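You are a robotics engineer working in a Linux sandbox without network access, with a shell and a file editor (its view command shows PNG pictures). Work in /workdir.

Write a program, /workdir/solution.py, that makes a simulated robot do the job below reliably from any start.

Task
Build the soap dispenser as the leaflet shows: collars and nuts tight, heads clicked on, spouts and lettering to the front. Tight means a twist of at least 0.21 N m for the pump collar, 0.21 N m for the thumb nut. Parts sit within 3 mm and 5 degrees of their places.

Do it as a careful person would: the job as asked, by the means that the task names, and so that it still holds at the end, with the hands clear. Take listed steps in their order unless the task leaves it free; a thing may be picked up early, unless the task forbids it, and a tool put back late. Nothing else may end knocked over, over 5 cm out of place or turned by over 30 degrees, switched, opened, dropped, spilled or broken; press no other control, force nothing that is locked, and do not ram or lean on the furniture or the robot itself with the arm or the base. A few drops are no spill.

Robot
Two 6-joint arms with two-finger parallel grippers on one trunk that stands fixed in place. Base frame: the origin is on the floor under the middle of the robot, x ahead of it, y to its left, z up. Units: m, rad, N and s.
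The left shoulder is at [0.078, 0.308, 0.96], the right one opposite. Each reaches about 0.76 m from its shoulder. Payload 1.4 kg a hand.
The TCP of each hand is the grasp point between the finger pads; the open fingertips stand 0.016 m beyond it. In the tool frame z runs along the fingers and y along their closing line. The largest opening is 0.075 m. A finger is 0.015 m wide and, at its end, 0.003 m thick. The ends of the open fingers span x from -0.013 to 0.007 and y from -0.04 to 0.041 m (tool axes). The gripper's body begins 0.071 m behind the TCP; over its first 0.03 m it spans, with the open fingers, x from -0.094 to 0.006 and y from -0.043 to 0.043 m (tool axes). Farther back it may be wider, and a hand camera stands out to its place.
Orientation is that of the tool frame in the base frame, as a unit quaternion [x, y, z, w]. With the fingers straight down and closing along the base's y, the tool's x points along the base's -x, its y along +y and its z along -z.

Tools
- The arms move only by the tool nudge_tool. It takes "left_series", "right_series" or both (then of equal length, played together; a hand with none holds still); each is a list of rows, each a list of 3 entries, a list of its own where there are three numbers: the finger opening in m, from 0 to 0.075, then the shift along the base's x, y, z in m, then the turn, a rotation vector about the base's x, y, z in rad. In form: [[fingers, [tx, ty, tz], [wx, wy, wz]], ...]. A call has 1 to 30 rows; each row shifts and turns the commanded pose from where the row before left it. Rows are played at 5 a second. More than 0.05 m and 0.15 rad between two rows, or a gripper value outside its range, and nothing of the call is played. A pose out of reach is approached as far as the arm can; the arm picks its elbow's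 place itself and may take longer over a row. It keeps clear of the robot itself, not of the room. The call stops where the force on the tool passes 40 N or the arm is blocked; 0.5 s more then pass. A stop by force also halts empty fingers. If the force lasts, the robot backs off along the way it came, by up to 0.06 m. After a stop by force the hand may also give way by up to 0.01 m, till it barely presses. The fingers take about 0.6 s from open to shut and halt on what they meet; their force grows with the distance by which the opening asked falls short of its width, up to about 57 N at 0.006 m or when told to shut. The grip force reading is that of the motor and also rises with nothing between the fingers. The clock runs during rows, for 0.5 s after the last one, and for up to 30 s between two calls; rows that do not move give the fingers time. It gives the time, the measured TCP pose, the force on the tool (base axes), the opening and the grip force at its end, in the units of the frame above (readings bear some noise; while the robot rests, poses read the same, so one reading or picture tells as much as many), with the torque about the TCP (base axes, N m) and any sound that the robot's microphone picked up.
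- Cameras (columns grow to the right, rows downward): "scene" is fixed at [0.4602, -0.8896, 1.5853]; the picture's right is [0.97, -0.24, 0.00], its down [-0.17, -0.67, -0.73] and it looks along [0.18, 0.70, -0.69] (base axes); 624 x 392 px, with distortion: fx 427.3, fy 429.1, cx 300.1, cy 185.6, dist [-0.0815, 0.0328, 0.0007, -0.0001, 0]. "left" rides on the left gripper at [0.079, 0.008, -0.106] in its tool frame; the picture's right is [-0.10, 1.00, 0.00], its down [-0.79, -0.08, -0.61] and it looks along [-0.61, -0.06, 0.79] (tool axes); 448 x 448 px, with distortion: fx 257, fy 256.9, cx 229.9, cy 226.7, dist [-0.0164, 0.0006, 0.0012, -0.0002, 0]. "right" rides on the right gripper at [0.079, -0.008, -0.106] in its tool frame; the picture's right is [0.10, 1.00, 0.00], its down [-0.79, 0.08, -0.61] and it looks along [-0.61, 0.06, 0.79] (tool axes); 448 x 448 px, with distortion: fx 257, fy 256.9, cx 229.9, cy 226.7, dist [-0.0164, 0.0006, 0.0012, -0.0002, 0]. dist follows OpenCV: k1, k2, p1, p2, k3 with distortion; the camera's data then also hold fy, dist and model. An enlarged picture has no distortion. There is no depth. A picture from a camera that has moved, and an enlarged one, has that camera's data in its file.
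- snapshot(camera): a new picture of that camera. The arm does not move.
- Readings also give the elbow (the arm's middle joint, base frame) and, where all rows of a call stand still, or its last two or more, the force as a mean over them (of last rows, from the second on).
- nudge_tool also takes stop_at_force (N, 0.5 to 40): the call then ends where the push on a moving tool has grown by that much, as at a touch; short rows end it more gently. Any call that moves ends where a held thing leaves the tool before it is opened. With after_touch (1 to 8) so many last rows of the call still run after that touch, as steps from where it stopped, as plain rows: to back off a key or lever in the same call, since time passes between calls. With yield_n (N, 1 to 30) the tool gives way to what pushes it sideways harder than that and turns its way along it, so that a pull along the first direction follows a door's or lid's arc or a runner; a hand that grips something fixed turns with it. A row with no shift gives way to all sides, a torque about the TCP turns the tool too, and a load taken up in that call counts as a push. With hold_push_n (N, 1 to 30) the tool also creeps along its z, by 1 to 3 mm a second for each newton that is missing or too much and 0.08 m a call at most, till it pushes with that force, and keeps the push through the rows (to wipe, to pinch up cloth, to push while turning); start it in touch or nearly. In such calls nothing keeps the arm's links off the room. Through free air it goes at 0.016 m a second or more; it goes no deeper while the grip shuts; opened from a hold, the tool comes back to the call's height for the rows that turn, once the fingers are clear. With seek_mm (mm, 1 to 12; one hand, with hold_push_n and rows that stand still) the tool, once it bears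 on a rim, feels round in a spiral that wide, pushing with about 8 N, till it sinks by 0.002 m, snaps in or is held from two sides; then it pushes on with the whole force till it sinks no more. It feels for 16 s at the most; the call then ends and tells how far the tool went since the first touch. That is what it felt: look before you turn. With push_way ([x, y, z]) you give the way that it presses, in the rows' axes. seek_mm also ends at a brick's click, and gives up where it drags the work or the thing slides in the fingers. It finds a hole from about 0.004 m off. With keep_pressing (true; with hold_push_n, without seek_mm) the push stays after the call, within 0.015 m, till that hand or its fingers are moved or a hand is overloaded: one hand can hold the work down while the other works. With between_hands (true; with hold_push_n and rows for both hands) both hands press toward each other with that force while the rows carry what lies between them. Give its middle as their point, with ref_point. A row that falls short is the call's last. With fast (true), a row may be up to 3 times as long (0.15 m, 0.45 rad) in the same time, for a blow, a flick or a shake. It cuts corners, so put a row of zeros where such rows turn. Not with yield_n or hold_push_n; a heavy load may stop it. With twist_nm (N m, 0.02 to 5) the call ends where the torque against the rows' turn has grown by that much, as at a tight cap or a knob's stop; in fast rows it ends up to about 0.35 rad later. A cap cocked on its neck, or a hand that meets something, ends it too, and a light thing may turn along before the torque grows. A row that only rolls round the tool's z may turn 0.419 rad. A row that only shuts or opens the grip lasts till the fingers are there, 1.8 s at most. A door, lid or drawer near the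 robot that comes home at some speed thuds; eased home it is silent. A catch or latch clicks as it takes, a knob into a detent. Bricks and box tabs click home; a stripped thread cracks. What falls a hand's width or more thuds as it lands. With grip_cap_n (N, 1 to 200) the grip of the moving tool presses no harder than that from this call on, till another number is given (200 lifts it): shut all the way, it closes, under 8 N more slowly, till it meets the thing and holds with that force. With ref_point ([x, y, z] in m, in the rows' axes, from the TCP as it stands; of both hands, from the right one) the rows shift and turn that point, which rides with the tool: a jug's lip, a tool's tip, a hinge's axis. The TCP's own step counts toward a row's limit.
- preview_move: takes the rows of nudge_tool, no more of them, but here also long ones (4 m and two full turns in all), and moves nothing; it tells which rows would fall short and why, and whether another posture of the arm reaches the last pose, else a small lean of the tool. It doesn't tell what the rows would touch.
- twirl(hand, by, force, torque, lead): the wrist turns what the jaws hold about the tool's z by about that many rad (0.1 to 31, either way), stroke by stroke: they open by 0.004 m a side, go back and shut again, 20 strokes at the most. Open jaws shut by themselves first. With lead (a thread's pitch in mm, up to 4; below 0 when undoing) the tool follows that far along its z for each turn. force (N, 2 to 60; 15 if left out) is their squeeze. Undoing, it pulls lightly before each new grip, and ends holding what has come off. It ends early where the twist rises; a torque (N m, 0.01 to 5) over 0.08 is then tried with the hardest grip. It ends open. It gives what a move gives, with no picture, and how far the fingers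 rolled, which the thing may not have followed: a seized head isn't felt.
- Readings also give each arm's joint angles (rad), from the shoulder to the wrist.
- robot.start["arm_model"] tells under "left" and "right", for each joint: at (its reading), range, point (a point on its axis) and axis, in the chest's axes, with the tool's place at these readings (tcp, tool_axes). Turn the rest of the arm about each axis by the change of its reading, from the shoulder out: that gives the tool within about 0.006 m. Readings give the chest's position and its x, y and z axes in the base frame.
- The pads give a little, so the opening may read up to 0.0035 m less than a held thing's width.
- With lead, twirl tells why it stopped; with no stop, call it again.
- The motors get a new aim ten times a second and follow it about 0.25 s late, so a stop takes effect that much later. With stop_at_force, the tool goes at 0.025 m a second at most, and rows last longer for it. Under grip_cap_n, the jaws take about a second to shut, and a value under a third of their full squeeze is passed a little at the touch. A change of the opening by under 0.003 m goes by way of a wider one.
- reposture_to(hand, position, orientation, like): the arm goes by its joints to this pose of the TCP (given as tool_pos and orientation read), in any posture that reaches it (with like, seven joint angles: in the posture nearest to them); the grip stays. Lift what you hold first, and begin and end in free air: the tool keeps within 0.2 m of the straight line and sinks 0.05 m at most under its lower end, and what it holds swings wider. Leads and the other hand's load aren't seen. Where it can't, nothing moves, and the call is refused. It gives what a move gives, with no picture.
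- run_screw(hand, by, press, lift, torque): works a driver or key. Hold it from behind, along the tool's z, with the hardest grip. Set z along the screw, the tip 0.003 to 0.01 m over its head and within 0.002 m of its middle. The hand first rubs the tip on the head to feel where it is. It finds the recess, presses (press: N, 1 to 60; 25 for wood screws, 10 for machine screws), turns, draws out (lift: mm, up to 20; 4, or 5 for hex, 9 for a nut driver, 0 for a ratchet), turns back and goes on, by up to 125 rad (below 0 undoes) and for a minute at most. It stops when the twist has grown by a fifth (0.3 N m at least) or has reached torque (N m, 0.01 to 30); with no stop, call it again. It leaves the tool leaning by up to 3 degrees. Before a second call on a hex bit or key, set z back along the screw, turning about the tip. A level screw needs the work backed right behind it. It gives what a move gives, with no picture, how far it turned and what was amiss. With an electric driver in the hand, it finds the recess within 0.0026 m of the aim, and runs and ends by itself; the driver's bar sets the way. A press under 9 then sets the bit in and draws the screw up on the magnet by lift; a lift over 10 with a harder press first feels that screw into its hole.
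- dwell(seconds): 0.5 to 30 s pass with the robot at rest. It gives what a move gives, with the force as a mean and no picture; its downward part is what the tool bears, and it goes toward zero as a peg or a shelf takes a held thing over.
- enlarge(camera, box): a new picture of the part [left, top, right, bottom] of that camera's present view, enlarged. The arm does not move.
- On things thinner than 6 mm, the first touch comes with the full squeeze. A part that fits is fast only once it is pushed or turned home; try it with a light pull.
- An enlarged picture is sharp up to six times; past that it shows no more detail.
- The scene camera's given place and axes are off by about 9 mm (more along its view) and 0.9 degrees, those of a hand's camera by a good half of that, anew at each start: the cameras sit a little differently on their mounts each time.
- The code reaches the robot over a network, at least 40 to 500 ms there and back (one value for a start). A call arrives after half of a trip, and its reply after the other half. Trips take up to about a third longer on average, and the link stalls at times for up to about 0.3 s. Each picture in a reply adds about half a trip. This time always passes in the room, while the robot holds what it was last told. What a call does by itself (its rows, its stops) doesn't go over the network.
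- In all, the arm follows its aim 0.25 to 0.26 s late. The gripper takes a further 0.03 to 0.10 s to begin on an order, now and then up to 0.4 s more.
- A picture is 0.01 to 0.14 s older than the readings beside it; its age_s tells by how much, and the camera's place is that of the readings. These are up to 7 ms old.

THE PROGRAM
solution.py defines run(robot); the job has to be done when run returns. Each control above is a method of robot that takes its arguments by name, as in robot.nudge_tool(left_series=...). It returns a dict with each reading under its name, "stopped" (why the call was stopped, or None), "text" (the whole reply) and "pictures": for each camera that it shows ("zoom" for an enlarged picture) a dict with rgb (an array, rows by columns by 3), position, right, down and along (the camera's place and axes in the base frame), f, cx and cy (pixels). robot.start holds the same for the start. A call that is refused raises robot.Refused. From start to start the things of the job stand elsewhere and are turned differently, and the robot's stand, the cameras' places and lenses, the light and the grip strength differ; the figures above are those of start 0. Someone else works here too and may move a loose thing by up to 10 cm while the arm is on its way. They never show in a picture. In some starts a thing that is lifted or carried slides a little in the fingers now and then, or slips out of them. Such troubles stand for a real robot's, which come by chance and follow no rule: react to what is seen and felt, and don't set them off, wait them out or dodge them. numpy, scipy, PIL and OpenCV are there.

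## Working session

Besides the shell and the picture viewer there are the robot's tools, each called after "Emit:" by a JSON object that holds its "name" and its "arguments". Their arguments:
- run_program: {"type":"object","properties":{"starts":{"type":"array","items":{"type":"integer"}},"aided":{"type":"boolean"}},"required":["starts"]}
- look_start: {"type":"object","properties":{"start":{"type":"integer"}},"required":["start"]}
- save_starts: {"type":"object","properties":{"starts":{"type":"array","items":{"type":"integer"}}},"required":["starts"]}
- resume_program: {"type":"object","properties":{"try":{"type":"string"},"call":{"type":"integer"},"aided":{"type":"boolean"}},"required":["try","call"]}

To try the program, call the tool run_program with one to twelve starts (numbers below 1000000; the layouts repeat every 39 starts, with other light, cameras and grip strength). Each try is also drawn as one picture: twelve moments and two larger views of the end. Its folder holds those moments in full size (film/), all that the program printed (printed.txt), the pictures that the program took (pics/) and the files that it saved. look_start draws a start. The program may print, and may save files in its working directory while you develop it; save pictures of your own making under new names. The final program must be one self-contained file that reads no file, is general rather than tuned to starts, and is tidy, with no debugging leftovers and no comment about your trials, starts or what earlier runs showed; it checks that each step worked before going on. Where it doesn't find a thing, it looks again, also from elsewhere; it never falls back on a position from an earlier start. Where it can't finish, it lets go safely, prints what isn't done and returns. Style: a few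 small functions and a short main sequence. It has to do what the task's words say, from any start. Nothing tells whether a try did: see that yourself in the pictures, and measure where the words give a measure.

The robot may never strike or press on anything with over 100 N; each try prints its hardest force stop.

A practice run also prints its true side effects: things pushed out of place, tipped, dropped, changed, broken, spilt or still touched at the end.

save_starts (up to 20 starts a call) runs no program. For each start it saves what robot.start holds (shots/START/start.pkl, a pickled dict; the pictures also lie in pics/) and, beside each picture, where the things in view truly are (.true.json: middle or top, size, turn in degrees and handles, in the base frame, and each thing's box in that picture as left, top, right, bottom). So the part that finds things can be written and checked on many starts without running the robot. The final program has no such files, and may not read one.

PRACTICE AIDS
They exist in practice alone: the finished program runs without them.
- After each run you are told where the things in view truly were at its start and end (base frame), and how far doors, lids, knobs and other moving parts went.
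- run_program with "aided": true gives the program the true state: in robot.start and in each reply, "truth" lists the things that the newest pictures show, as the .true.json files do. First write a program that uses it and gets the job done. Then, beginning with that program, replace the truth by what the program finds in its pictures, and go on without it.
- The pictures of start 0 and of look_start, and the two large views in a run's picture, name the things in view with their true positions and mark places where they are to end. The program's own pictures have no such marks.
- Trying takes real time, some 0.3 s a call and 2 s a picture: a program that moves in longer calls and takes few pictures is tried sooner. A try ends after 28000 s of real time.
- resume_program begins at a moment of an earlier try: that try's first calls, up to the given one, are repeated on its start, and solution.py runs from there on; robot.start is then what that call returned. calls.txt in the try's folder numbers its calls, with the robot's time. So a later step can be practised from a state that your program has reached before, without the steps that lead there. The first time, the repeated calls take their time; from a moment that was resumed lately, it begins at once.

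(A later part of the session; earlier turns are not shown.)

```bash
cd /workdir; wc -l src/*; cat src/a_geom.py src/b_shape.py
```

```text
   172 src/a_geom.py
   267 src/b_shape.py
   280 src/c_see.py
   322 src/d_arm.py
   178 src/e_cell.py
   251 src/f_move.py
   101 src/g_plan.py
   238 src/h_hand.py
    92 src/i_screw.py
   162 src/j_clear.py
   111 src/z_main.py
  2174 total
"""Builds the soap dispenser with two soft, loosely calibrated arms.

The hand cameras fit edge models of the parts.  One Kalman filter turns these fits into the places of
all things and the errors of the arms, so each part is steered home by what is seen next to it.
Every part has its origin under its middle, z up and its front towards -x.
"""
import collections
import contextlib
import copy
import functools
import itertools

import cv2
import numpy as np
from scipy.spatial import ConvexHull
from scipy.spatial.transform import Rotation

MM = 1e-3
DEG = np.pi / 180
X, Y, Z = range(3)
UP = np.array([0., 0., 1.])
TABLE, MAT = .75, .008
LIFT = .022     # how far a thing is raised off the table before it is carried
WALL = 1.03     # to the left of the pump rack


class Trouble(Exception):
    """A step did not work out, perhaps because a thing is not where it was believed to be."""

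    def __init__(self, reason, thing=None):
        super().__init__(reason)
        self.thing = thing


class Lost(Trouble):
    def __init__(self, thing):
        super().__init__(f'the {thing.name} is not where it should be', thing)


# ---------------------------------------------------------------- geometry

def shift(*p):
    T = np.eye(4)
    T[:3, 3] = p[0] if len(p) == 1 else p
    return T


def turn(axis, angle):
    T = np.eye(4)
    i, j = (axis + 1) % 3, (axis + 2) % 3
    T[i, i] = T[j, j] = np.cos(angle)
    T[j, i] = np.sin(angle)
    T[i, j] = -T[j, i]
    return T


def inv(T):
    out = np.eye(4)
    out[:3, :3] = T[:3, :3].T
    out[:3, 3] = -T[:3, 3] @ T[:3, :3]
    return out


def apply(T, points):
    return np.asarray(points) @ T[:3, :3].T + T[:3, 3]


def unit(v):
    return v / (np.linalg.norm(v, axis=-1, keepdims=True) + 1e-12)


def exp6(d):
    T = shift(d[:3])
    T[:3, :3] = Rotation.from_rotvec(d[3:]).as_matrix()
    return T


def log6(T):
    return np.r_[T[:3, 3], Rotation.from_matrix(T[:3, :3]).as_rotvec()]


def adjoint(T):
    R, (x, y, z) = T[:3, :3], T[:3, 3]
    return np.block([[R, np.array([[0, -z, y], [z, 0, -x], [-y, x, 0]]) @ R], [0 * R, R]])


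def gap(A, B):
    """The shift of the origin and the turn that take pose A to pose B, in the outer axes."""
    return np.r_[B[:3, 3] - A[:3, 3], Rotation.from_matrix(B[:3, :3] @ A[:3, :3].T).as_rotvec()]


def nudged(T, d):
    """The pose that lies the gap d from T."""
    out = exp6(d) @ T
    out[:3, 3] = T[:3, 3] + d[:3]
    return out


def between(A, B, share):
    return nudged(A, share * gap(A, B))


def heading(T):
    return np.arctan2(T[1, 0], T[0, 0])


def wrap(angle):
    return (angle + np.pi) % (2 * np.pi) - np.pi


def doubt(level, height=0., tilt=0., yaw=0.):
    """Standard deviations of a pose, given in mm and degrees."""
    return np.array([level * MM, level * MM, height * MM, tilt * DEG, tilt * DEG, yaw * DEG]) + 1e-5


def hand_at(point, yaw, pitch):
    """A tool pose: fingers down, then swung forward by pitch, with forward lying along yaw."""
    return shift(point) @ turn(Z, yaw) @ turn(Y, np.pi - pitch)


# ---------------------------------------------------------------- arm kinematics

SHOULDER, UPPER, FORE, RISE, WRIST, CRANK, FINGER = .02, .264, .245, .06, .074, .044, .1663
AXES = Z, Y, Y, Y, X, Z
LINKS = np.eye(4), shift(SHOULDER, 0, 0), shift(0, 0, UPPER), shift(FORE, 0, RISE), shift(0, 0, -WRIST), np.eye(4)
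FLANGE = shift(-CRANK, 0, -FINGER) @ turn(Y, np.pi)
MASSES = np.array([0, 1.3, 1, .45, .35, .75])
CENTROIDS = np.array([[0, 0, 0, 1], [0, 0, .13, 1], [.125, 0, .05, 1], [0, 0, -.05, 1], [0, 0, -.01, 1], [0, 0, -.08, 1]])
STRAIGHT = -np.arctan2(FORE, RISE)
LOWEST = np.array([-2.5, -.7, STRAIGHT + .15, -3.07, -1.5, -2.02])
HIGHEST = np.array([2.5, 2.02, 1.45, -.07, 1.5, 2.02])


def joint_frames(base, q):
    """The frames of the six joints, followed by that of the tool."""
    frames = [shift(base)]
    for link, axis, angle in zip(LINKS, AXES, q):
        frames.append(frames[-1] @ link @ turn(axis, angle))
    return np.array(frames[1:] + [frames[-1] @ FLANGE])


def joint_twists(frames, about):
    """How each joint (column) moves the point about and turns the tool."""
    axes = frames[range(6), :3, AXES]
    return np.c_[np.cross(axes, about - frames[:6, :3, 3]), axes].T


def gravity_torques(frames):
    lift = [joint_twists(frames, (frame @ centroid)[:3])[Z] for frame, centroid in zip(frames, CENTROIDS)]
    return -9.8 * MASSES @ np.tril(lift)


def within_limits(q):
    """The nearest joint angles in range; bending a too straight elbow only draws the hand in."""
    return np.clip(q + max(LOWEST[2] - q[2], 0) * np.array([0, -.5, 1, -.5, 0, 0]), LOWEST, HIGHEST)


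def solve_joints(base, T):
    """Elbow-up joint angles for one or many tool poses; a pose out of reach gets a straight elbow."""
    x, y, z = np.moveaxis((T @ [-CRANK, 0, -FINGER, 1])[..., :3] - base, -1, 0)
    swing = np.arctan2(y, x)
    c, s = np.cos(swing)[..., None], np.sin(swing)[..., None]
    R = T[..., :3, :3] * [-1, 1, -1]
    ahead, aside = c * R[..., 0, :] + s * R[..., 1, :], c * R[..., 1, :] - s * R[..., 0, :]
    lean = np.arctan2(ahead[..., 2], R[..., 2, 2])
    r, h = np.hypot(x, y) - SHOULDER + WRIST * np.sin(lean), z + WRIST * np.cos(lean)
    fore = np.hypot(FORE, RISE)
    bend = np.arccos(np.clip((r * r + h * h - UPPER ** 2 - fore ** 2) / (2 * UPPER * fore), -1, 1))
    upper = np.arctan2(r, h) - np.arctan2(fore * np.sin(bend), UPPER + fore * np.cos(bend))
    elbow = bend + STRAIGHT
    return np.stack([swing, upper, elbow, lean - upper - elbow, -np.arcsin(np.clip(aside[..., 2], -1, 1)),
                     np.arctan2(aside[..., 0], aside[..., 1])], -1)


# ---------------------------------------------------------------- models of things (given in mm)

def circle(radius, z, x=0., y=0., count=40):
    t = np.linspace(0, 2 * np.pi, count, endpoint=False)
    return np.c_[x + radius * np.cos(t), y + radius * np.sin(t), np.full(count, z)]


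def oblong(xs, ys, z, radius=0.):
    corners = np.array([[xs[1], ys[1]], [xs[0], ys[1]], [xs[0], ys[0]], [xs[1], ys[0]]])
    centres = corners - radius * np.array([[1, 1], [-1, 1], [-1, -1], [1, -1]])
    t = (np.arange(4)[:, None] + np.linspace(0, 1, 5 if radius else 1)) * np.pi / 2
    flat = (centres[:, None] + radius * np.stack([np.cos(t), np.sin(t)], 2)).reshape(-1, 2)
    return np.c_[flat, np.full(len(flat), z)]


def about(middle, half):
    return middle - half, middle + half


class Shape:
    """Convex solids, whose outlines show as edges, and creases drawn on them."""

    def __init__(self, colour=None, turns=1):
        self.colour, self.turns = colour, [turn(Z, 2 * np.pi * k / turns) for k in range(turns)]
        self.points, self.creases, self.solids = np.zeros((0, 3)), np.zeros((0, 2), int), []
        self.blocks, self.cloud, self.core = np.zeros((0, 7)), np.zeros((0, 3)), np.zeros((0, 3))
        self.rests, self.grips = [np.eye(4)], []

    def add(self, points):
        self.points = np.r_[self.points, np.asarray(points) * MM]
        return np.arange(len(self.points) - len(points), len(self.points))

    def crease(self, points, closed=True):
        ids = self.add(points)
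        self.creases = np.r_[self.creases, np.c_[ids, np.roll(ids, -1)][:len(ids) if closed else -1]]
        return self

    def solid(self, *parts, rounding=0., outlined=True):
        """Adds the hull of these points, a rounded block around it, and points all over and well inside it."""
        ids = self.add(np.concatenate(parts))
        planes = np.unique(ConvexHull(self.points[ids]).equations.round(6), axis=0)
        self.solids.append((ids, planes, outlined))
        low, high = self.points[ids].min(0), self.points[ids].max(0)
        self.blocks = np.r_[self.blocks, [[*(low + high) / 2, *(high - low) / 2, rounding * MM]]]
        grid = np.array(list(itertools.product(*(np.linspace(a, b, min(int((b - a) / .014) + 3, 21))
                                                 for a, b in zip(low, high)))))
        grid = grid[(grid @ planes[:, :3].T + planes[:, 3]).max(1) < 2 * MM]
        self.cloud = np.r_[self.cloud, grid]
        some = np.random.default_rng(0).choice(grid, int(2.5 * len(grid) ** .45))
        self.core = np.r_[self.core, some + np.clip((low + high) / 2 - some, -.005, .005) * .6]
        return self

    def box(self, xs, ys, zs, radius=0.):
        low, high = (oblong(xs, ys, z, radius) for z in zs)
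        if not radius:
            for edge in zip(low, high):
                self.crease(edge, closed=False)
        return self.solid(low, high, rounding=radius).crease(high).crease(low)

    def lathe(self, *profile, x=0., y=0., rims=()):
        """A convex turned solid through (radius, z) points; rims lists the points that show as creases."""
        for i in rims:
            self.crease(circle(*profile[i], x, y))
        return self.solid(*(circle(*point, x, y) for point in profile), rounding=max(profile)[0])

    def pipe(self, start, end, radius):
        ring = circle(radius, 0, count=16)
        ring = ring[:, :1] * [0, 1, 0] + ring[:, 1:2] * np.cross(unit(np.subtract(end, start)), [0, 1, 0])
        return self.solid(start + ring, end + ring)

    def middle(self):
        return (self.points.min(0) + self.points.max(0)) / 2

    def resting(self, *leans):
        """Sets the ways to rest on a floor, each as a turn about the thing's own z and a tilt, in degrees."""
        self.rests = []
        for spin, tilt in leans:
            T = turn(Y, tilt * DEG) @ turn(Z, spin * DEG) @ shift(-self.middle())
            self.rests.append(shift(0, 0, -apply(T, self.points)[:, Z].min()) @ T)
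        return self

    def held(self, point, width, yaws, pitches, *traits, shallow=0, **named):
        """Adds grips that pinch the thing about this point, or a little short of it."""
        for yaw, pitch in itertools.product(yaws, pitches):
            tool = hand_at(np.array(point) * MM, yaw * DEG, pitch * DEG) @ shift(-PINCH - shallow * MM * UP)
            balls = hand_balls(width * MM + .006)
            if (self.distance(apply(tool, balls[:, :3])) > balls[:, 3]).all():
                self.grips.append(Grip(tool, width * MM, *traits, **named))
        return self

    def distance(self, points):
        centres, halves, rounding = self.blocks[:, :3], self.blocks[:, 3:6], self.blocks[:, 6]
        outside = lambda a, b: np.hypot(np.maximum(a, 0), np.maximum(b, 0)) + np.minimum(np.maximum(a, b), 0)
        x, y, z = np.moveaxis(abs(points[..., None, :] - centres) - halves, -1, 0)
        return outside(outside(x + rounding, y + rounding) - rounding, z).min(-1)

    def hides(self, points, eye, grow):
        """Which of these points cannot be seen from the eye when the solids are grown."""
        hidden, rays = np.zeros(len(points), bool), unit(points - eye)
        middles, radii = self.blocks[:, :3] - eye, np.linalg.norm(self.blocks[:, 3:6], axis=1) + .003
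        grazed = (middles ** 2).sum(1) - (rays @ middles.T) ** 2 < radii ** 2
        for k in np.flatnonzero(grazed.any(0)):
            near, planes = grazed[:, k], self.solids[k][1]
            at_point = points[near] @ planes[:, :3].T + planes[:, 3] - grow
            at_eye = planes[:, :3] @ eye + planes[:, 3] - grow
            crossing = at_point / (at_point - at_eye + 1e-12)
            enters = np.where(at_point > 0, np.where(at_eye > 0, 2, crossing), 0).max(1)
            leaves = np.where((at_eye > 0) & (at_point <= 0), crossing, 1).min(1)
            hidden[near] |= enters < leaves
        return hidden


# ---------------------------------------------------------------- the hand

# play widens the miss that a grip allows; spin is how far the thing may turn about its axis as it is lifted
Grip = collections.namedtuple('Grip', 'tool width cost play spin', defaults=(0., 1., 0.))
LAST_RESORT = 2.5
WIDEST = .075
PINCH = np.array([-1, 0, 9]) * MM     # the spot on the pads that meets a part
FINGER_EDGE = np.array([(-59.7, 2.9, -47), (-17.2, .1, .1), (-4.2, 0, 14.2), (6, .1, 14.9), (6.4, 2.8, 16),
                        (6.6, 7.8, -12.6), (6.6, 15.8, -31.9)])
FINGER_BALLS = np.array([(5, 14.5, 1.5), (-3, 13, 1.5), (4.5, 6, 2), (-9, 6, 2), (4, -3, 2.5), (-6, -3, 2.5),
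                         (-17, -3, 2), (3, -13, 4), (-11, -13, 4), (-26, -13, 3), (0, -30, 6), (-18, -30, 6),
                         (-40, -30, 5), (-52, -40, 7), *((x, -54, 10) for x in (-3, -24, -45, -65)), (-82, -60, 10)])
BODY_BALLS = np.array([(x, y, -93, 23) for x in (-72, -44, -16) for y in (-21, 21)] + [
    (x, y, -78, 10) for x, ys in ((-87, range(-36, 37, 12)), (-66, (-36, 36)), (-44, (-36, 36))) for y in ys] + [
    (-44, 0, -130, 36), (-44, 0, -170, 40), (20, 0, -125, 12), (55, 0, -120, 12), (86, 0, -114, 24)])


@functools.lru_cache(None)
def hand_shape(opening):
    """The hand as its camera sees it, at an opening in mm."""
    shape = Shape()
    tip = [(-4.2, 0, 14.2), (6.4, 0, 16), (6.4, 2.8, 16), (-17.2, 0, 0)]
    neck = [(6.6, 0, -12.6), (6.6, 7.8, -12.6), (-28.6, 0, -12.6)]
    root = [(6.6, 0, -56), (6.6, 27, -56), (-68, 2, -56), (-68, 20, -56)]
    for side in 1, -1:
        edge, *rings = ((np.array(ring) + [0, opening / 2, 0]) * [1, side, 1] for ring in (FINGER_EDGE, tip, neck, root))
        shape.crease(edge, closed=False).solid(*rings[:2], outlined=False).solid(*rings[1:], outlined=False)
    return shape.solid(*(oblong((-94, 10), (-70, 70), z) for z in (-60, -75)), outlined=False)


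@functools.lru_cache(None)
def limb_shapes(margin):
    """Boxes around the forearm and around the hand's body, grown by a margin in mm."""
    def boxes(*spans):
        shape = Shape()
        for span in spans:
            shape.box(*(np.array(span) + [-margin, margin]))
        return shape
    return (boxes([(-40, 285), (-45, 45), (-40, 100)]),
            boxes([(-95, 10), (-46, 46), (-115, margin / 2 - 71)], [(-85, 0), (-42, 42), (-270, -115)],
                  [(0, 112), (-30, 30), (-145, -90)]))


def hand_balls(opening):
    """Spheres (x, y, z, radius) that fill the hand."""
    x, z, radius = FINGER_BALLS.T * MM
    return np.concatenate([np.c_[x, side * (opening / 2 + radius), z, radius] for side in (1, -1)] + [BODY_BALLS * MM])


# ---------------------------------------------------------------- the kit

AROUND, SQUARE, STEEP = range(0, 360, 15), range(0, 360, 90), (8, 15, 22, 30, 38, 46)
ROWS = {'green': 68, 'purple': 0, 'orange': -68}
POSTS = 124, -124


def bracket_shape():
    shape = Shape('grey').box((-43, 28), (-138, 138), (0, 26), 5).box((28, 30.9), (-100, 100), (0, 74.3))
    for y in ROWS.values():
        shape.crease(oblong(about(0, 21.7), about(y, 24.8), 26)).crease(oblong(about(-34, 2.65), about(y, 22.9), 26))
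    for y in POSTS:
        shape.lathe((7, 26), (7, 113.8), y=y, rims=[1]).lathe((3.8, 113.8), (3.8, 135.3), (3.1, 136), y=y)
        shape.crease(circle(3.5, 28, 59.7, np.sign(y) * 34, 16)[:, ::-1])
    for y in POSTS:
        shape.held((0, y, 62), 14, range(0, 360, 20), (25, 38, 50, 62), play=1.5)
    return shape


def plate_shape(colour):
    shape = Shape(colour).box((-1.95, 1.95), (-21.9, 21.9), (0, 29.9)).resting((0, 90), (180, 90))
    return shape.held((0, 0, 24), 44, (0,), STEEP).held((0, 0, 24), 4, (90, 270), STEEP, .7)


def refill_shape(colour):
    rings = [oblong(about(0, 16.1 + 5 * np.sin(t)), about(0, 19.1 + 5 * np.sin(t)), z, 5 * np.sin(t) + .01)
             for t in np.linspace(0, np.pi / 2, 4) for z in (5 - 5 * np.cos(t), 104 + 5 * np.cos(t))]
    shape = Shape(colour, 2).solid(*rings, rounding=5).lathe((11.4, 109), (11.4, 123), (10.9, 124))
    shape.crease(circle(8.5, 124)).resting((0, 0), (0, 90), (90, 90))
    for width, yaws in (48, (0, 180)), (42, (90, 270)):
        for z, cost in (88, 0), (62, .2), (30, .8):
            shape.held((0, 0, z), width, yaws, range(-180, 180, 12), cost, 2)
        for z in 12, 26, 62, 96:
            shape.held((0, 0, z), width, yaws, range(-180, 180, 6), LAST_RESORT, 1.5, shallow=7)
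    shape.held((0, 0, 119), 23, AROUND, (-50, -35, -20, 5, 75, 90, 105, 120), LAST_RESORT, spin=12 * DEG)
    return shape.held((0, 0, 119), 23, AROUND, (20, 35, 50, 62), 1, spin=12 * DEG)


def insert_shape():
    shape = Shape('grey', 24).lathe((2.55, 0), (2.55, 73)).lathe((2.55, 73), (7.5, 83), (7.5, 113))
    shape.lathe((11.6, 113), (11.6, 115), rims=[1]).lathe((6.45, 115), (6.45, 129.8), (5.5, 130.8))
    shape.lathe((3.95, 130.8), (3.95, 138.2), (3.2, 139)).resting((0, 85.4))
    return shape.held((0, 0, 126.5), 13, AROUND, (22, 30, 38, 46, 54))


def collar_shape():
    shape = Shape('black', 24).lathe((15.5, 0), (15.5, 14.2), (14.5, 17), rims=[2]).crease(circle(7.15, 17))
    return shape.held((0, 0, 11), 31, AROUND, STEEP)


def with_bar(shape, z):
    shape.box((-23, 23), (-138, 138), (z, z + 8), 6)
    for radius, ys in (17.1, ROWS.values()), (4.55, POSTS):
        for y in ys:
            shape.crease(circle(radius, z + 8, y=y))
    return shape


def bar_shape():
    return with_bar(Shape('grey', 2), 0).held((0, 0, 6), 46, (90, 270), STEEP)


def nut_shape():
    shape = Shape('gold', 24).lathe((13.9, 4.1), (13.9, 13.3), (13, 14.2), rims=[2]).crease(circle(4.3, 14.2))
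    shape.lathe((7.2, 0), (7.2, 4.1))
    return shape.held((0, 0, 10.5), 28, AROUND, STEEP)


def head_shape():
    shape = Shape('grey').lathe((12, 9.6), (12, 19.1), (11, 20.2), rims=[1, 2]).lathe((6.4, 0), (6.4, 9.6))
    shape.pipe((-11, 0, 15.8), (-30, 0, 15.8), 3.8).pipe((-30, 0, 15.8), (-36, 0, 11), 3.8)
    return shape.held((0, 0, 15), 24, range(-60, 61, 15), STEEP)


def left_mat_shape(stocked=False):
    shape = Shape('blue').box((-35, 204), (-142.4, 142.4), (-8, 0), 10)
    blue = shape.core[shape.core[:, X] > .04]
    for y in 100, -100:
        shape.box((-29.8, 29.8), about(y, 5), (0, 8))
    for y in 90, 0, -90:
        shape.box(about(75, 7.7), about(y, 27.7), (0, 10.5), 2)
        if stocked:
            shape.box(about(75, 1.95), about(y, 21.9), (0, 29.9))
    if stocked:
        with_bar(shape, 8)
    shape.core = blue
    return shape


def right_mat_shape():
    shape = Shape('blue').box((-230, 29.7), (-120, 120), (-7.3, 0), 10).box((-20, 20), (-100, 100), (106.8, 116.2), 4)
    for y in 96.2, -96.2:
        shape.box((-19.3, 19.3), about(y, 3.8), (0, 106.8))
    return shape


def room_shape(tray):
    """The table, its cluttered back and the wall, as they lie around the right mat; tray is a low thing's height."""
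    shape, wall = Shape(), WALL / MM
    for xs, ys, zs in (((-280, 600), (-900, wall), (-200, -8)), ((55, 600), (-900, 320), (-8, 230)),
                       ((55, 600), (320, 460), (-8, tray)), ((172, 600), (320, wall), (-8, 230)),
                       ((-900, 600), (wall, wall + 70), (-200, 700))):
        shape.box(xs, ys, zs)
    return shape
```

```bash
cd /workdir; cat src/c_see.py
```

```text
# ---------------------------------------------------------------- fitting models to pictures

# hue and its tolerance in degrees, least and most saturation
COLOURS = {'green': (135, 35, .25, 1), 'purple': (268, 32, .2, 1), 'orange': (28, 13, .62, 1),
           'gold': (50, 20, .4, 1), 'blue': (208, 22, .22, 1), 'grey': (0, 180, 0, .24), 'black': (0, 180, 0, .5)}
GOOD_FIT, GOOD_FIND = .17, .2


def camera_pose(picture):
    T = shift(picture['position'])
    T[:3, :3] = Rotation.from_matrix(np.c_[picture['right'], picture['down'], picture['along']]).as_matrix()
    return T


class View:
    """An undistorted picture, its edges, and the screens (shape, pose, margin) that stand in the way."""

    def __init__(self, picture, balance=1):
        self.focus, self.centre = picture['f'], np.array([picture['cx'], picture['cy']])
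        self.size, self.screens, self.masks = np.array(picture['rgb'].shape[1::-1]), [], {}
        self.smooth = cv2.GaussianBlur((picture['rgb'] * balance).astype(np.float32), (0, 0), 1)
        light = self.smooth.mean(2, keepdims=True)
        layers = np.concatenate([light, 1.5 * (self.smooth - light)], 2)
        gx, gy = cv2.Sobel(layers, -1, 1, 0) / 8, cv2.Sobel(layers, -1, 0, 1) / 8
        xx, xy, yy = (gx * gx).sum(2), (gx * gy).sum(2), (gy * gy).sum(2)
        floor = 3 * np.sqrt(np.median(xx + yy)) + .024 * cv2.GaussianBlur(light, (0, 0), 4) + .05
        self.tensor = np.stack([xx, xy, yy, floor], 2).astype(np.float32)

    def pixels(self, points):
        return points[..., :2] / points[..., 2:] * self.focus + self.centre

    def rays(self, pixels):
        return np.c_[(pixels - self.centre) / self.focus, np.ones(len(pixels))]

    def mask(self, colour):
        if colour not in self.masks:
            hue, saturation, value = cv2.split(cv2.cvtColor(self.smooth / 255, cv2.COLOR_RGB2HSV))
            middle, tolerance, least, most = COLOURS[colour]
            lit = value < .5 * np.percentile(value, 75) if colour == 'black' else value > .06
            self.masks[colour] = (lit & (abs((hue - middle + 180) % 360 - 180) <= tolerance)
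                                  & (saturation >= least) & (saturation <= most))
        return self.masks[colour]

    def inside(self, pixels):
        return ((pixels > 3) & (pixels < self.size - 4)).all(-1)

    def sample(self, layer, pixels):
        u, v = np.moveaxis(np.clip(np.round(pixels), 0, self.size - 1).astype(int), -1, 0)
        return layer[v, u]

    def screened(self, points, own=None):
        """Which points, given in the camera's frame, lie behind a screen."""
        hidden = np.zeros(len(points), bool)
        for shape, pose, margin in self.screens:
            if shape is not own:
                hidden |= shape.hides(apply(inv(pose), points), inv(pose)[:3, 3], margin)
        return hidden

    def shadow(self, *screens):
        """The pixels that these screens cover."""
        layer = np.zeros(self.size[::-1], np.uint8)
        for shape, pose, _ in screens:
            for ids, _, _ in shape.solids:
                seen = apply(pose, shape.points[ids])
                if seen[:, Z].min() > .01:
                    cv2.fillConvexPoly(layer, cv2.convexHull(self.pixels(seen).astype(np.int32)), 1)
        return cv2.dilate(layer, np.ones((7, 7))) > 0

    def tint(self, shape, T):
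        """The share of a shape's visible inside that has its colour."""
        core = apply(T, shape.core)
        core = core[self.inside(self.pixels(core)) & ~self.screened(core, shape)]
        return self.sample(self.mask(shape.colour), self.pixels(core)).mean() if shape.colour and len(core) else 1.

    def blurred(self, sigma):
        other = copy.copy(self)
        other.tensor = cv2.GaussianBlur(self.tensor, (0, 0), sigma)
        return other

    def edges(self, pixels, normals):
        """The strength of an edge across these normals, raw and on a scale from 0 to 1."""
        xx, xy, yy, floor = np.moveaxis(
            cv2.remap(self.tensor, pixels.astype(np.float32), None, cv2.INTER_LINEAR), -1, 0)
        a, b = normals.astype(np.float32).T[..., None]
        across = np.maximum(xx * a * a + 2 * xy * a * b + yy * b * b, 0)
        strength = np.maximum(np.sqrt(across) - 1.5 * np.sqrt(np.maximum(xx + yy - across, 0)), 0)
        return strength, (strength / (strength + floor + 1e-3)) ** 2


class Outline:
    """Evenly spaced points on the edges of a shape that can be seen in a view."""

    def __init__(self, view, shape, T, step=4., screened=True):
        seen = apply(T, shape.points)
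        flat = view.pixels(np.c_[seen[:, :2], np.maximum(seen[:, 2], .005)])
        pairs = [shape.creases]
        for ids, _, outlined in shape.solids:
            if outlined:
                hull = ids[cv2.convexHull(flat[ids].astype(np.float32), returnPoints=False)[:, 0]]
                pairs.append(np.c_[hull, np.roll(hull, -1)])
        pairs = np.concatenate(pairs)
        pairs = pairs[(seen[pairs, 2] > .02).all(1)]
        lengths = np.linalg.norm(flat[pairs[:, 1]] - flat[pairs[:, 0]], axis=1).clip(0, 2000)
        marks = np.arange(step / 2, lengths.sum(), step)
        which = np.searchsorted(np.cumsum(lengths), marks)
        self.view, self.pairs = view, pairs[which]
        self.shares = 1 - (np.cumsum(lengths)[which] - marks) / lengths[which]
        self.bind(shape)
        if screened:
            self.keep(view.inside(view.pixels(apply(T, self.points))))
            self.keep(~view.screened(apply(T, self.points), shape))
        self.keep(~shape.hides(self.points, inv(T)[:3, 3], -.15 * MM))

    def thinned(self, count, weights=None):
        """Keeps so many points, the more densely the greater their weights."""
        total = np.cumsum(np.ones(len(self.points)) if weights is None else weights)
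        self.keep(np.unique(np.searchsorted(total, (np.arange(count) + .5) / count * total[-1])) if len(total) else [])
        return self

    def leverage(self, T, cov):
        """Shares by which the points count if each direction of doubt is to count alike."""
        _, normals, motion = self.project(T)
        slope = np.einsum('ni,nij->nj', normals, motion)
        shares = (slope @ np.linalg.inv(slope.T @ slope + len(slope) / 10 * np.linalg.inv(cov)) * slope).sum(1)
        shares = np.minimum(shares / shares.mean(), 6) + .3
        return shares / shares.sum()

    def bind(self, shape):
        start, end = shape.points[self.pairs.T]
        self.points, self.tangents = start + self.shares[:, None] * (end - start), unit(end - start)

    def keep(self, chosen):
        for name in 'pairs', 'shares', 'points', 'tangents':
            setattr(self, name, getattr(self, name)[chosen])

    def project(self, T):
        """Pixels and edge normals of the points, and how the pixels move with the pose."""
        seen = apply(T, self.points)
        slope = np.concatenate([np.tile(np.eye(2), (len(seen), 1, 1)), -seen[:, :2, None] / seen[:, 2:, None]], 2)
        slope = slope * (self.view.focus / seen[:, 2:, None]) @ T[:3, :3]
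        along = unit(np.einsum('nij,nj->ni', slope, self.tangents))
        motion = np.concatenate([slope, np.cross(self.points[:, None], slope)], 2)
        return self.view.pixels(seen), along[:, ::-1] * [1, -1], motion

    def match(self, T, sigma):
        """For each point the offset of the best edge nearby, its worth, and the offset's slope in the pose."""
        pixels, normals, motion = self.project(T)
        steps = np.arange(-np.ceil(3 * sigma) - 1, np.ceil(3 * sigma) + 2)
        strength, worth = self.view.edges(pixels[:, None] + steps[:, None] * normals[:, None], normals)
        a, b, c = strength[:, :-2], strength[:, 1:-1], strength[:, 2:]
        offsets = steps[1:-1] + np.clip((a - c) / np.minimum(a - 2 * b + c, -1e-6) / 2, -.5, .5)
        worth = np.where((b >= a) & (b > c), worth[:, 1:-1] * np.exp(-(offsets / sigma) ** 2 / 2), 0)
        best = np.arange(len(pixels)), worth.argmax(1)
        return offsets[best], worth[best], np.einsum('ni,nij->nj', normals, motion)


def ball_grid(radii, limit):
    """Integer points inside an ellipsoid, or None if there are too many."""
    grid = np.zeros((1, 0))
    for k, radius in enumerate(radii):
        ticks = np.arange(-int(radius), int(radius) + 1)
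        grid = np.c_[np.repeat(grid, len(ticks), 0), np.tile(ticks, len(grid))]
        grid = grid[((grid / radii[:k + 1]) ** 2).sum(1) <= 1]
        if len(grid) > limit:
            return None
    return grid


def peaks(scores, places, apart, count):
    """Indices of the best scores whose places lie apart."""
    scores, found = scores.copy(), []
    while len(found) < count and len(scores) and scores.max() > -1:
        found.append(scores.argmax())
        scores[np.linalg.norm(places - places[found[-1]], axis=1) < apart] = -1
    return found


def guesses(view, shape, T, cov, count):
    """Searches the doubt about a pose; gives the likeliest poses and the coarseness in pixels."""
    outline = Outline(view, shape, T)
    if len(outline.points) < 12:
        return [], 0
    pixels, normals, motion = outline.thinned(140, outline.leverage(T, cov)).project(T)
    root = np.linalg.cholesky(cov)
    _, sizes, ways = np.linalg.svd(np.einsum('ni,nij->nj', normals, motion) @ root / len(pixels) ** .5, False)
    step = 2.2
    while (grid := ball_grid(3.2 * sizes / step + 1e-6, 9000)) is None:
        step *= 1.2
    sigmas = grid * step / (sizes + 1e-6)
    moves = sigmas @ ways @ root.T
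    spots = pixels[:, None] + (motion @ moves.T).transpose(0, 2, 1)
    scores = view.blurred(step / 2).edges(spots, normals)[1].mean(0) * np.exp(-(sigmas ** 2).sum(1) / 80)
    return [T @ exp6(moves[i]) for i in peaks(scores, grid, 2.3, count)], step


class Fit:
    """A pose refined on the edges in a view, from a guess and against an expectation."""

    def __init__(self, view, shape, guess, expected, cov, sigma):
        self.pose, self.score, self.count, self.tint, self.surprise = guess, 0, 0, 0, 0
        prior = np.linalg.inv(cov)
        for stage in np.geomspace(max(sigma, 1.2), 1.2, 4):
            outline = Outline(view, shape, self.pose)
            if len(outline.points) < 12:
                return
            for last in 0, 0, 1:
                offsets, worth, slope = outline.match(self.pose, stage)
                self.weight, self.pull = (slope.T * worth / stage ** 2 @ term for term in (slope, offsets))
                off = log6(inv(expected) @ self.pose)
                if not last or stage > 1.3:
                    self.pose = self.pose @ exp6(np.linalg.solve(self.weight + prior, self.pull - prior @ off))
        self.score, self.count, self.surprise = worth @ outline.leverage(self.pose, cov), len(worth), off @ prior @ off
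        self.tint = view.tint(shape, self.pose)
        self.temper(outline.points)

    def temper(self, points, flaw=.2 * MM):
        """Limits the trust in the fit by what a small flaw of the model would do to it."""
        middle, eye = points.mean(0), inv(self.pose)[:3, 3]
        ratio = flaw / np.linalg.norm(points.std(0))
        floor = np.diag([flaw ** 2 / 2] * 3 + [ratio ** 2] * 3)
        floor[:3, :3] += np.outer(middle - eye, middle - eye) * ratio ** 2
        carry = adjoint(shift(middle))
        damp = np.linalg.inv(np.eye(6) + self.weight @ carry @ floor @ carry.T)
        self.weight, self.pull = damp @ self.weight, damp @ self.pull

    def merit(self):
        return self.score * (.4 + .6 * self.tint) * np.exp(-self.surprise / 120)


def best_fit(view, shape, expected, cov, count=3):
    cov = cov + np.diag(doubt(.2, .2, .1, .1) ** 2)
    poses, step = guesses(view, shape, expected, cov, count)
    return max((Fit(view, shape, pose, expected, cov, 1.2 * step) for pose in poses), key=Fit.merit, default=None)


def pinned(view, shape, T, cov, pixels):
    """The doubt about a pose that is left once its place in the picture is known to so many pixels."""
    motion = Outline(view, shape, T, screened=False).project(T)[2].mean(0) / pixels
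    return np.linalg.inv(np.linalg.inv(cov + np.diag(doubt(.2, .2, .1, .1) ** 2)) + motion.T @ motion)


def halo(view, shape, T):
    """Points, in the shape's frame, that are seen just outside of it."""
    points = shape.points[cv2.convexHull(view.pixels(apply(T, shape.points)).astype(np.float32), returnPoints=False)[:, 0]]
    points = np.r_[points, points[:1]]
    along = np.r_[0, np.cumsum(np.linalg.norm(np.diff(points, axis=0), axis=1))]
    ring = np.transpose([np.interp(np.linspace(0, along[-1], 32), along, axis) for axis in points.T])
    sight = unit(ring - inv(T)[:3, 3])
    outward = unit(np.cross(np.gradient(ring, axis=0), sight))
    outward *= np.sign((outward * (ring - ring.mean(0))).sum())
    return ring + outward * (.012 * along[-1] + 3 * T[Z, 3] / view.focus)


def coloured_share(view, colour, pixels):
    clear = view.inside(pixels) & ~view.sample(view.blind, pixels)
    return (view.sample(view.mask(colour), pixels) & clear).sum(-1) / (clear.sum(-1) + 1e-9), clear.mean(-1)


def sightings(view, shape, to_camera, poses, spacing):
    """Scores poses in the room, all turned alike, by colour and by edges blurred to the spacing in pixels."""
    seen = lambda points, places: view.pixels(apply(to_camera, points @ poses[0, :3, :3].T + places[:, None]))
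    scores, places = np.zeros(len(poses)), poses[:, :3, 3]
    pixels = seen(shape.core, places)
    tint, in_view = coloured_share(view, shape.colour, pixels)
    tiles = np.where((tint > .55) & (in_view > .45), pixels.mean(1) // (32 * spacing) @ [1, 100], np.nan)
    for tile in np.unique(tiles[tiles == tiles]):
        ids = np.flatnonzero(tiles == tile)
        ids = ids[np.argsort(-tint[ids])[:400]]
        T = to_camera @ poses[ids[0]]
        outline = Outline(view, shape, T, 2 * spacing, screened=False).thinned(90)
        if len(outline.points) > 5:
            pixels = seen(outline.points, places[ids])
            worth = view.edges(pixels.swapaxes(0, 1), outline.project(T)[1])[1].T
            clear = view.inside(pixels) & ~view.sample(view.blind, pixels)
            spill = coloured_share(view, shape.colour, seen(halo(view, shape, T), places[ids]))[0]
            scores[ids] = ((worth * clear).sum(1) / (.6 * clear.sum(1) + .4 * clear.shape[1])
                           * tint[ids] ** 2 * (1 - spill / 2) ** 3)
    return scores
```

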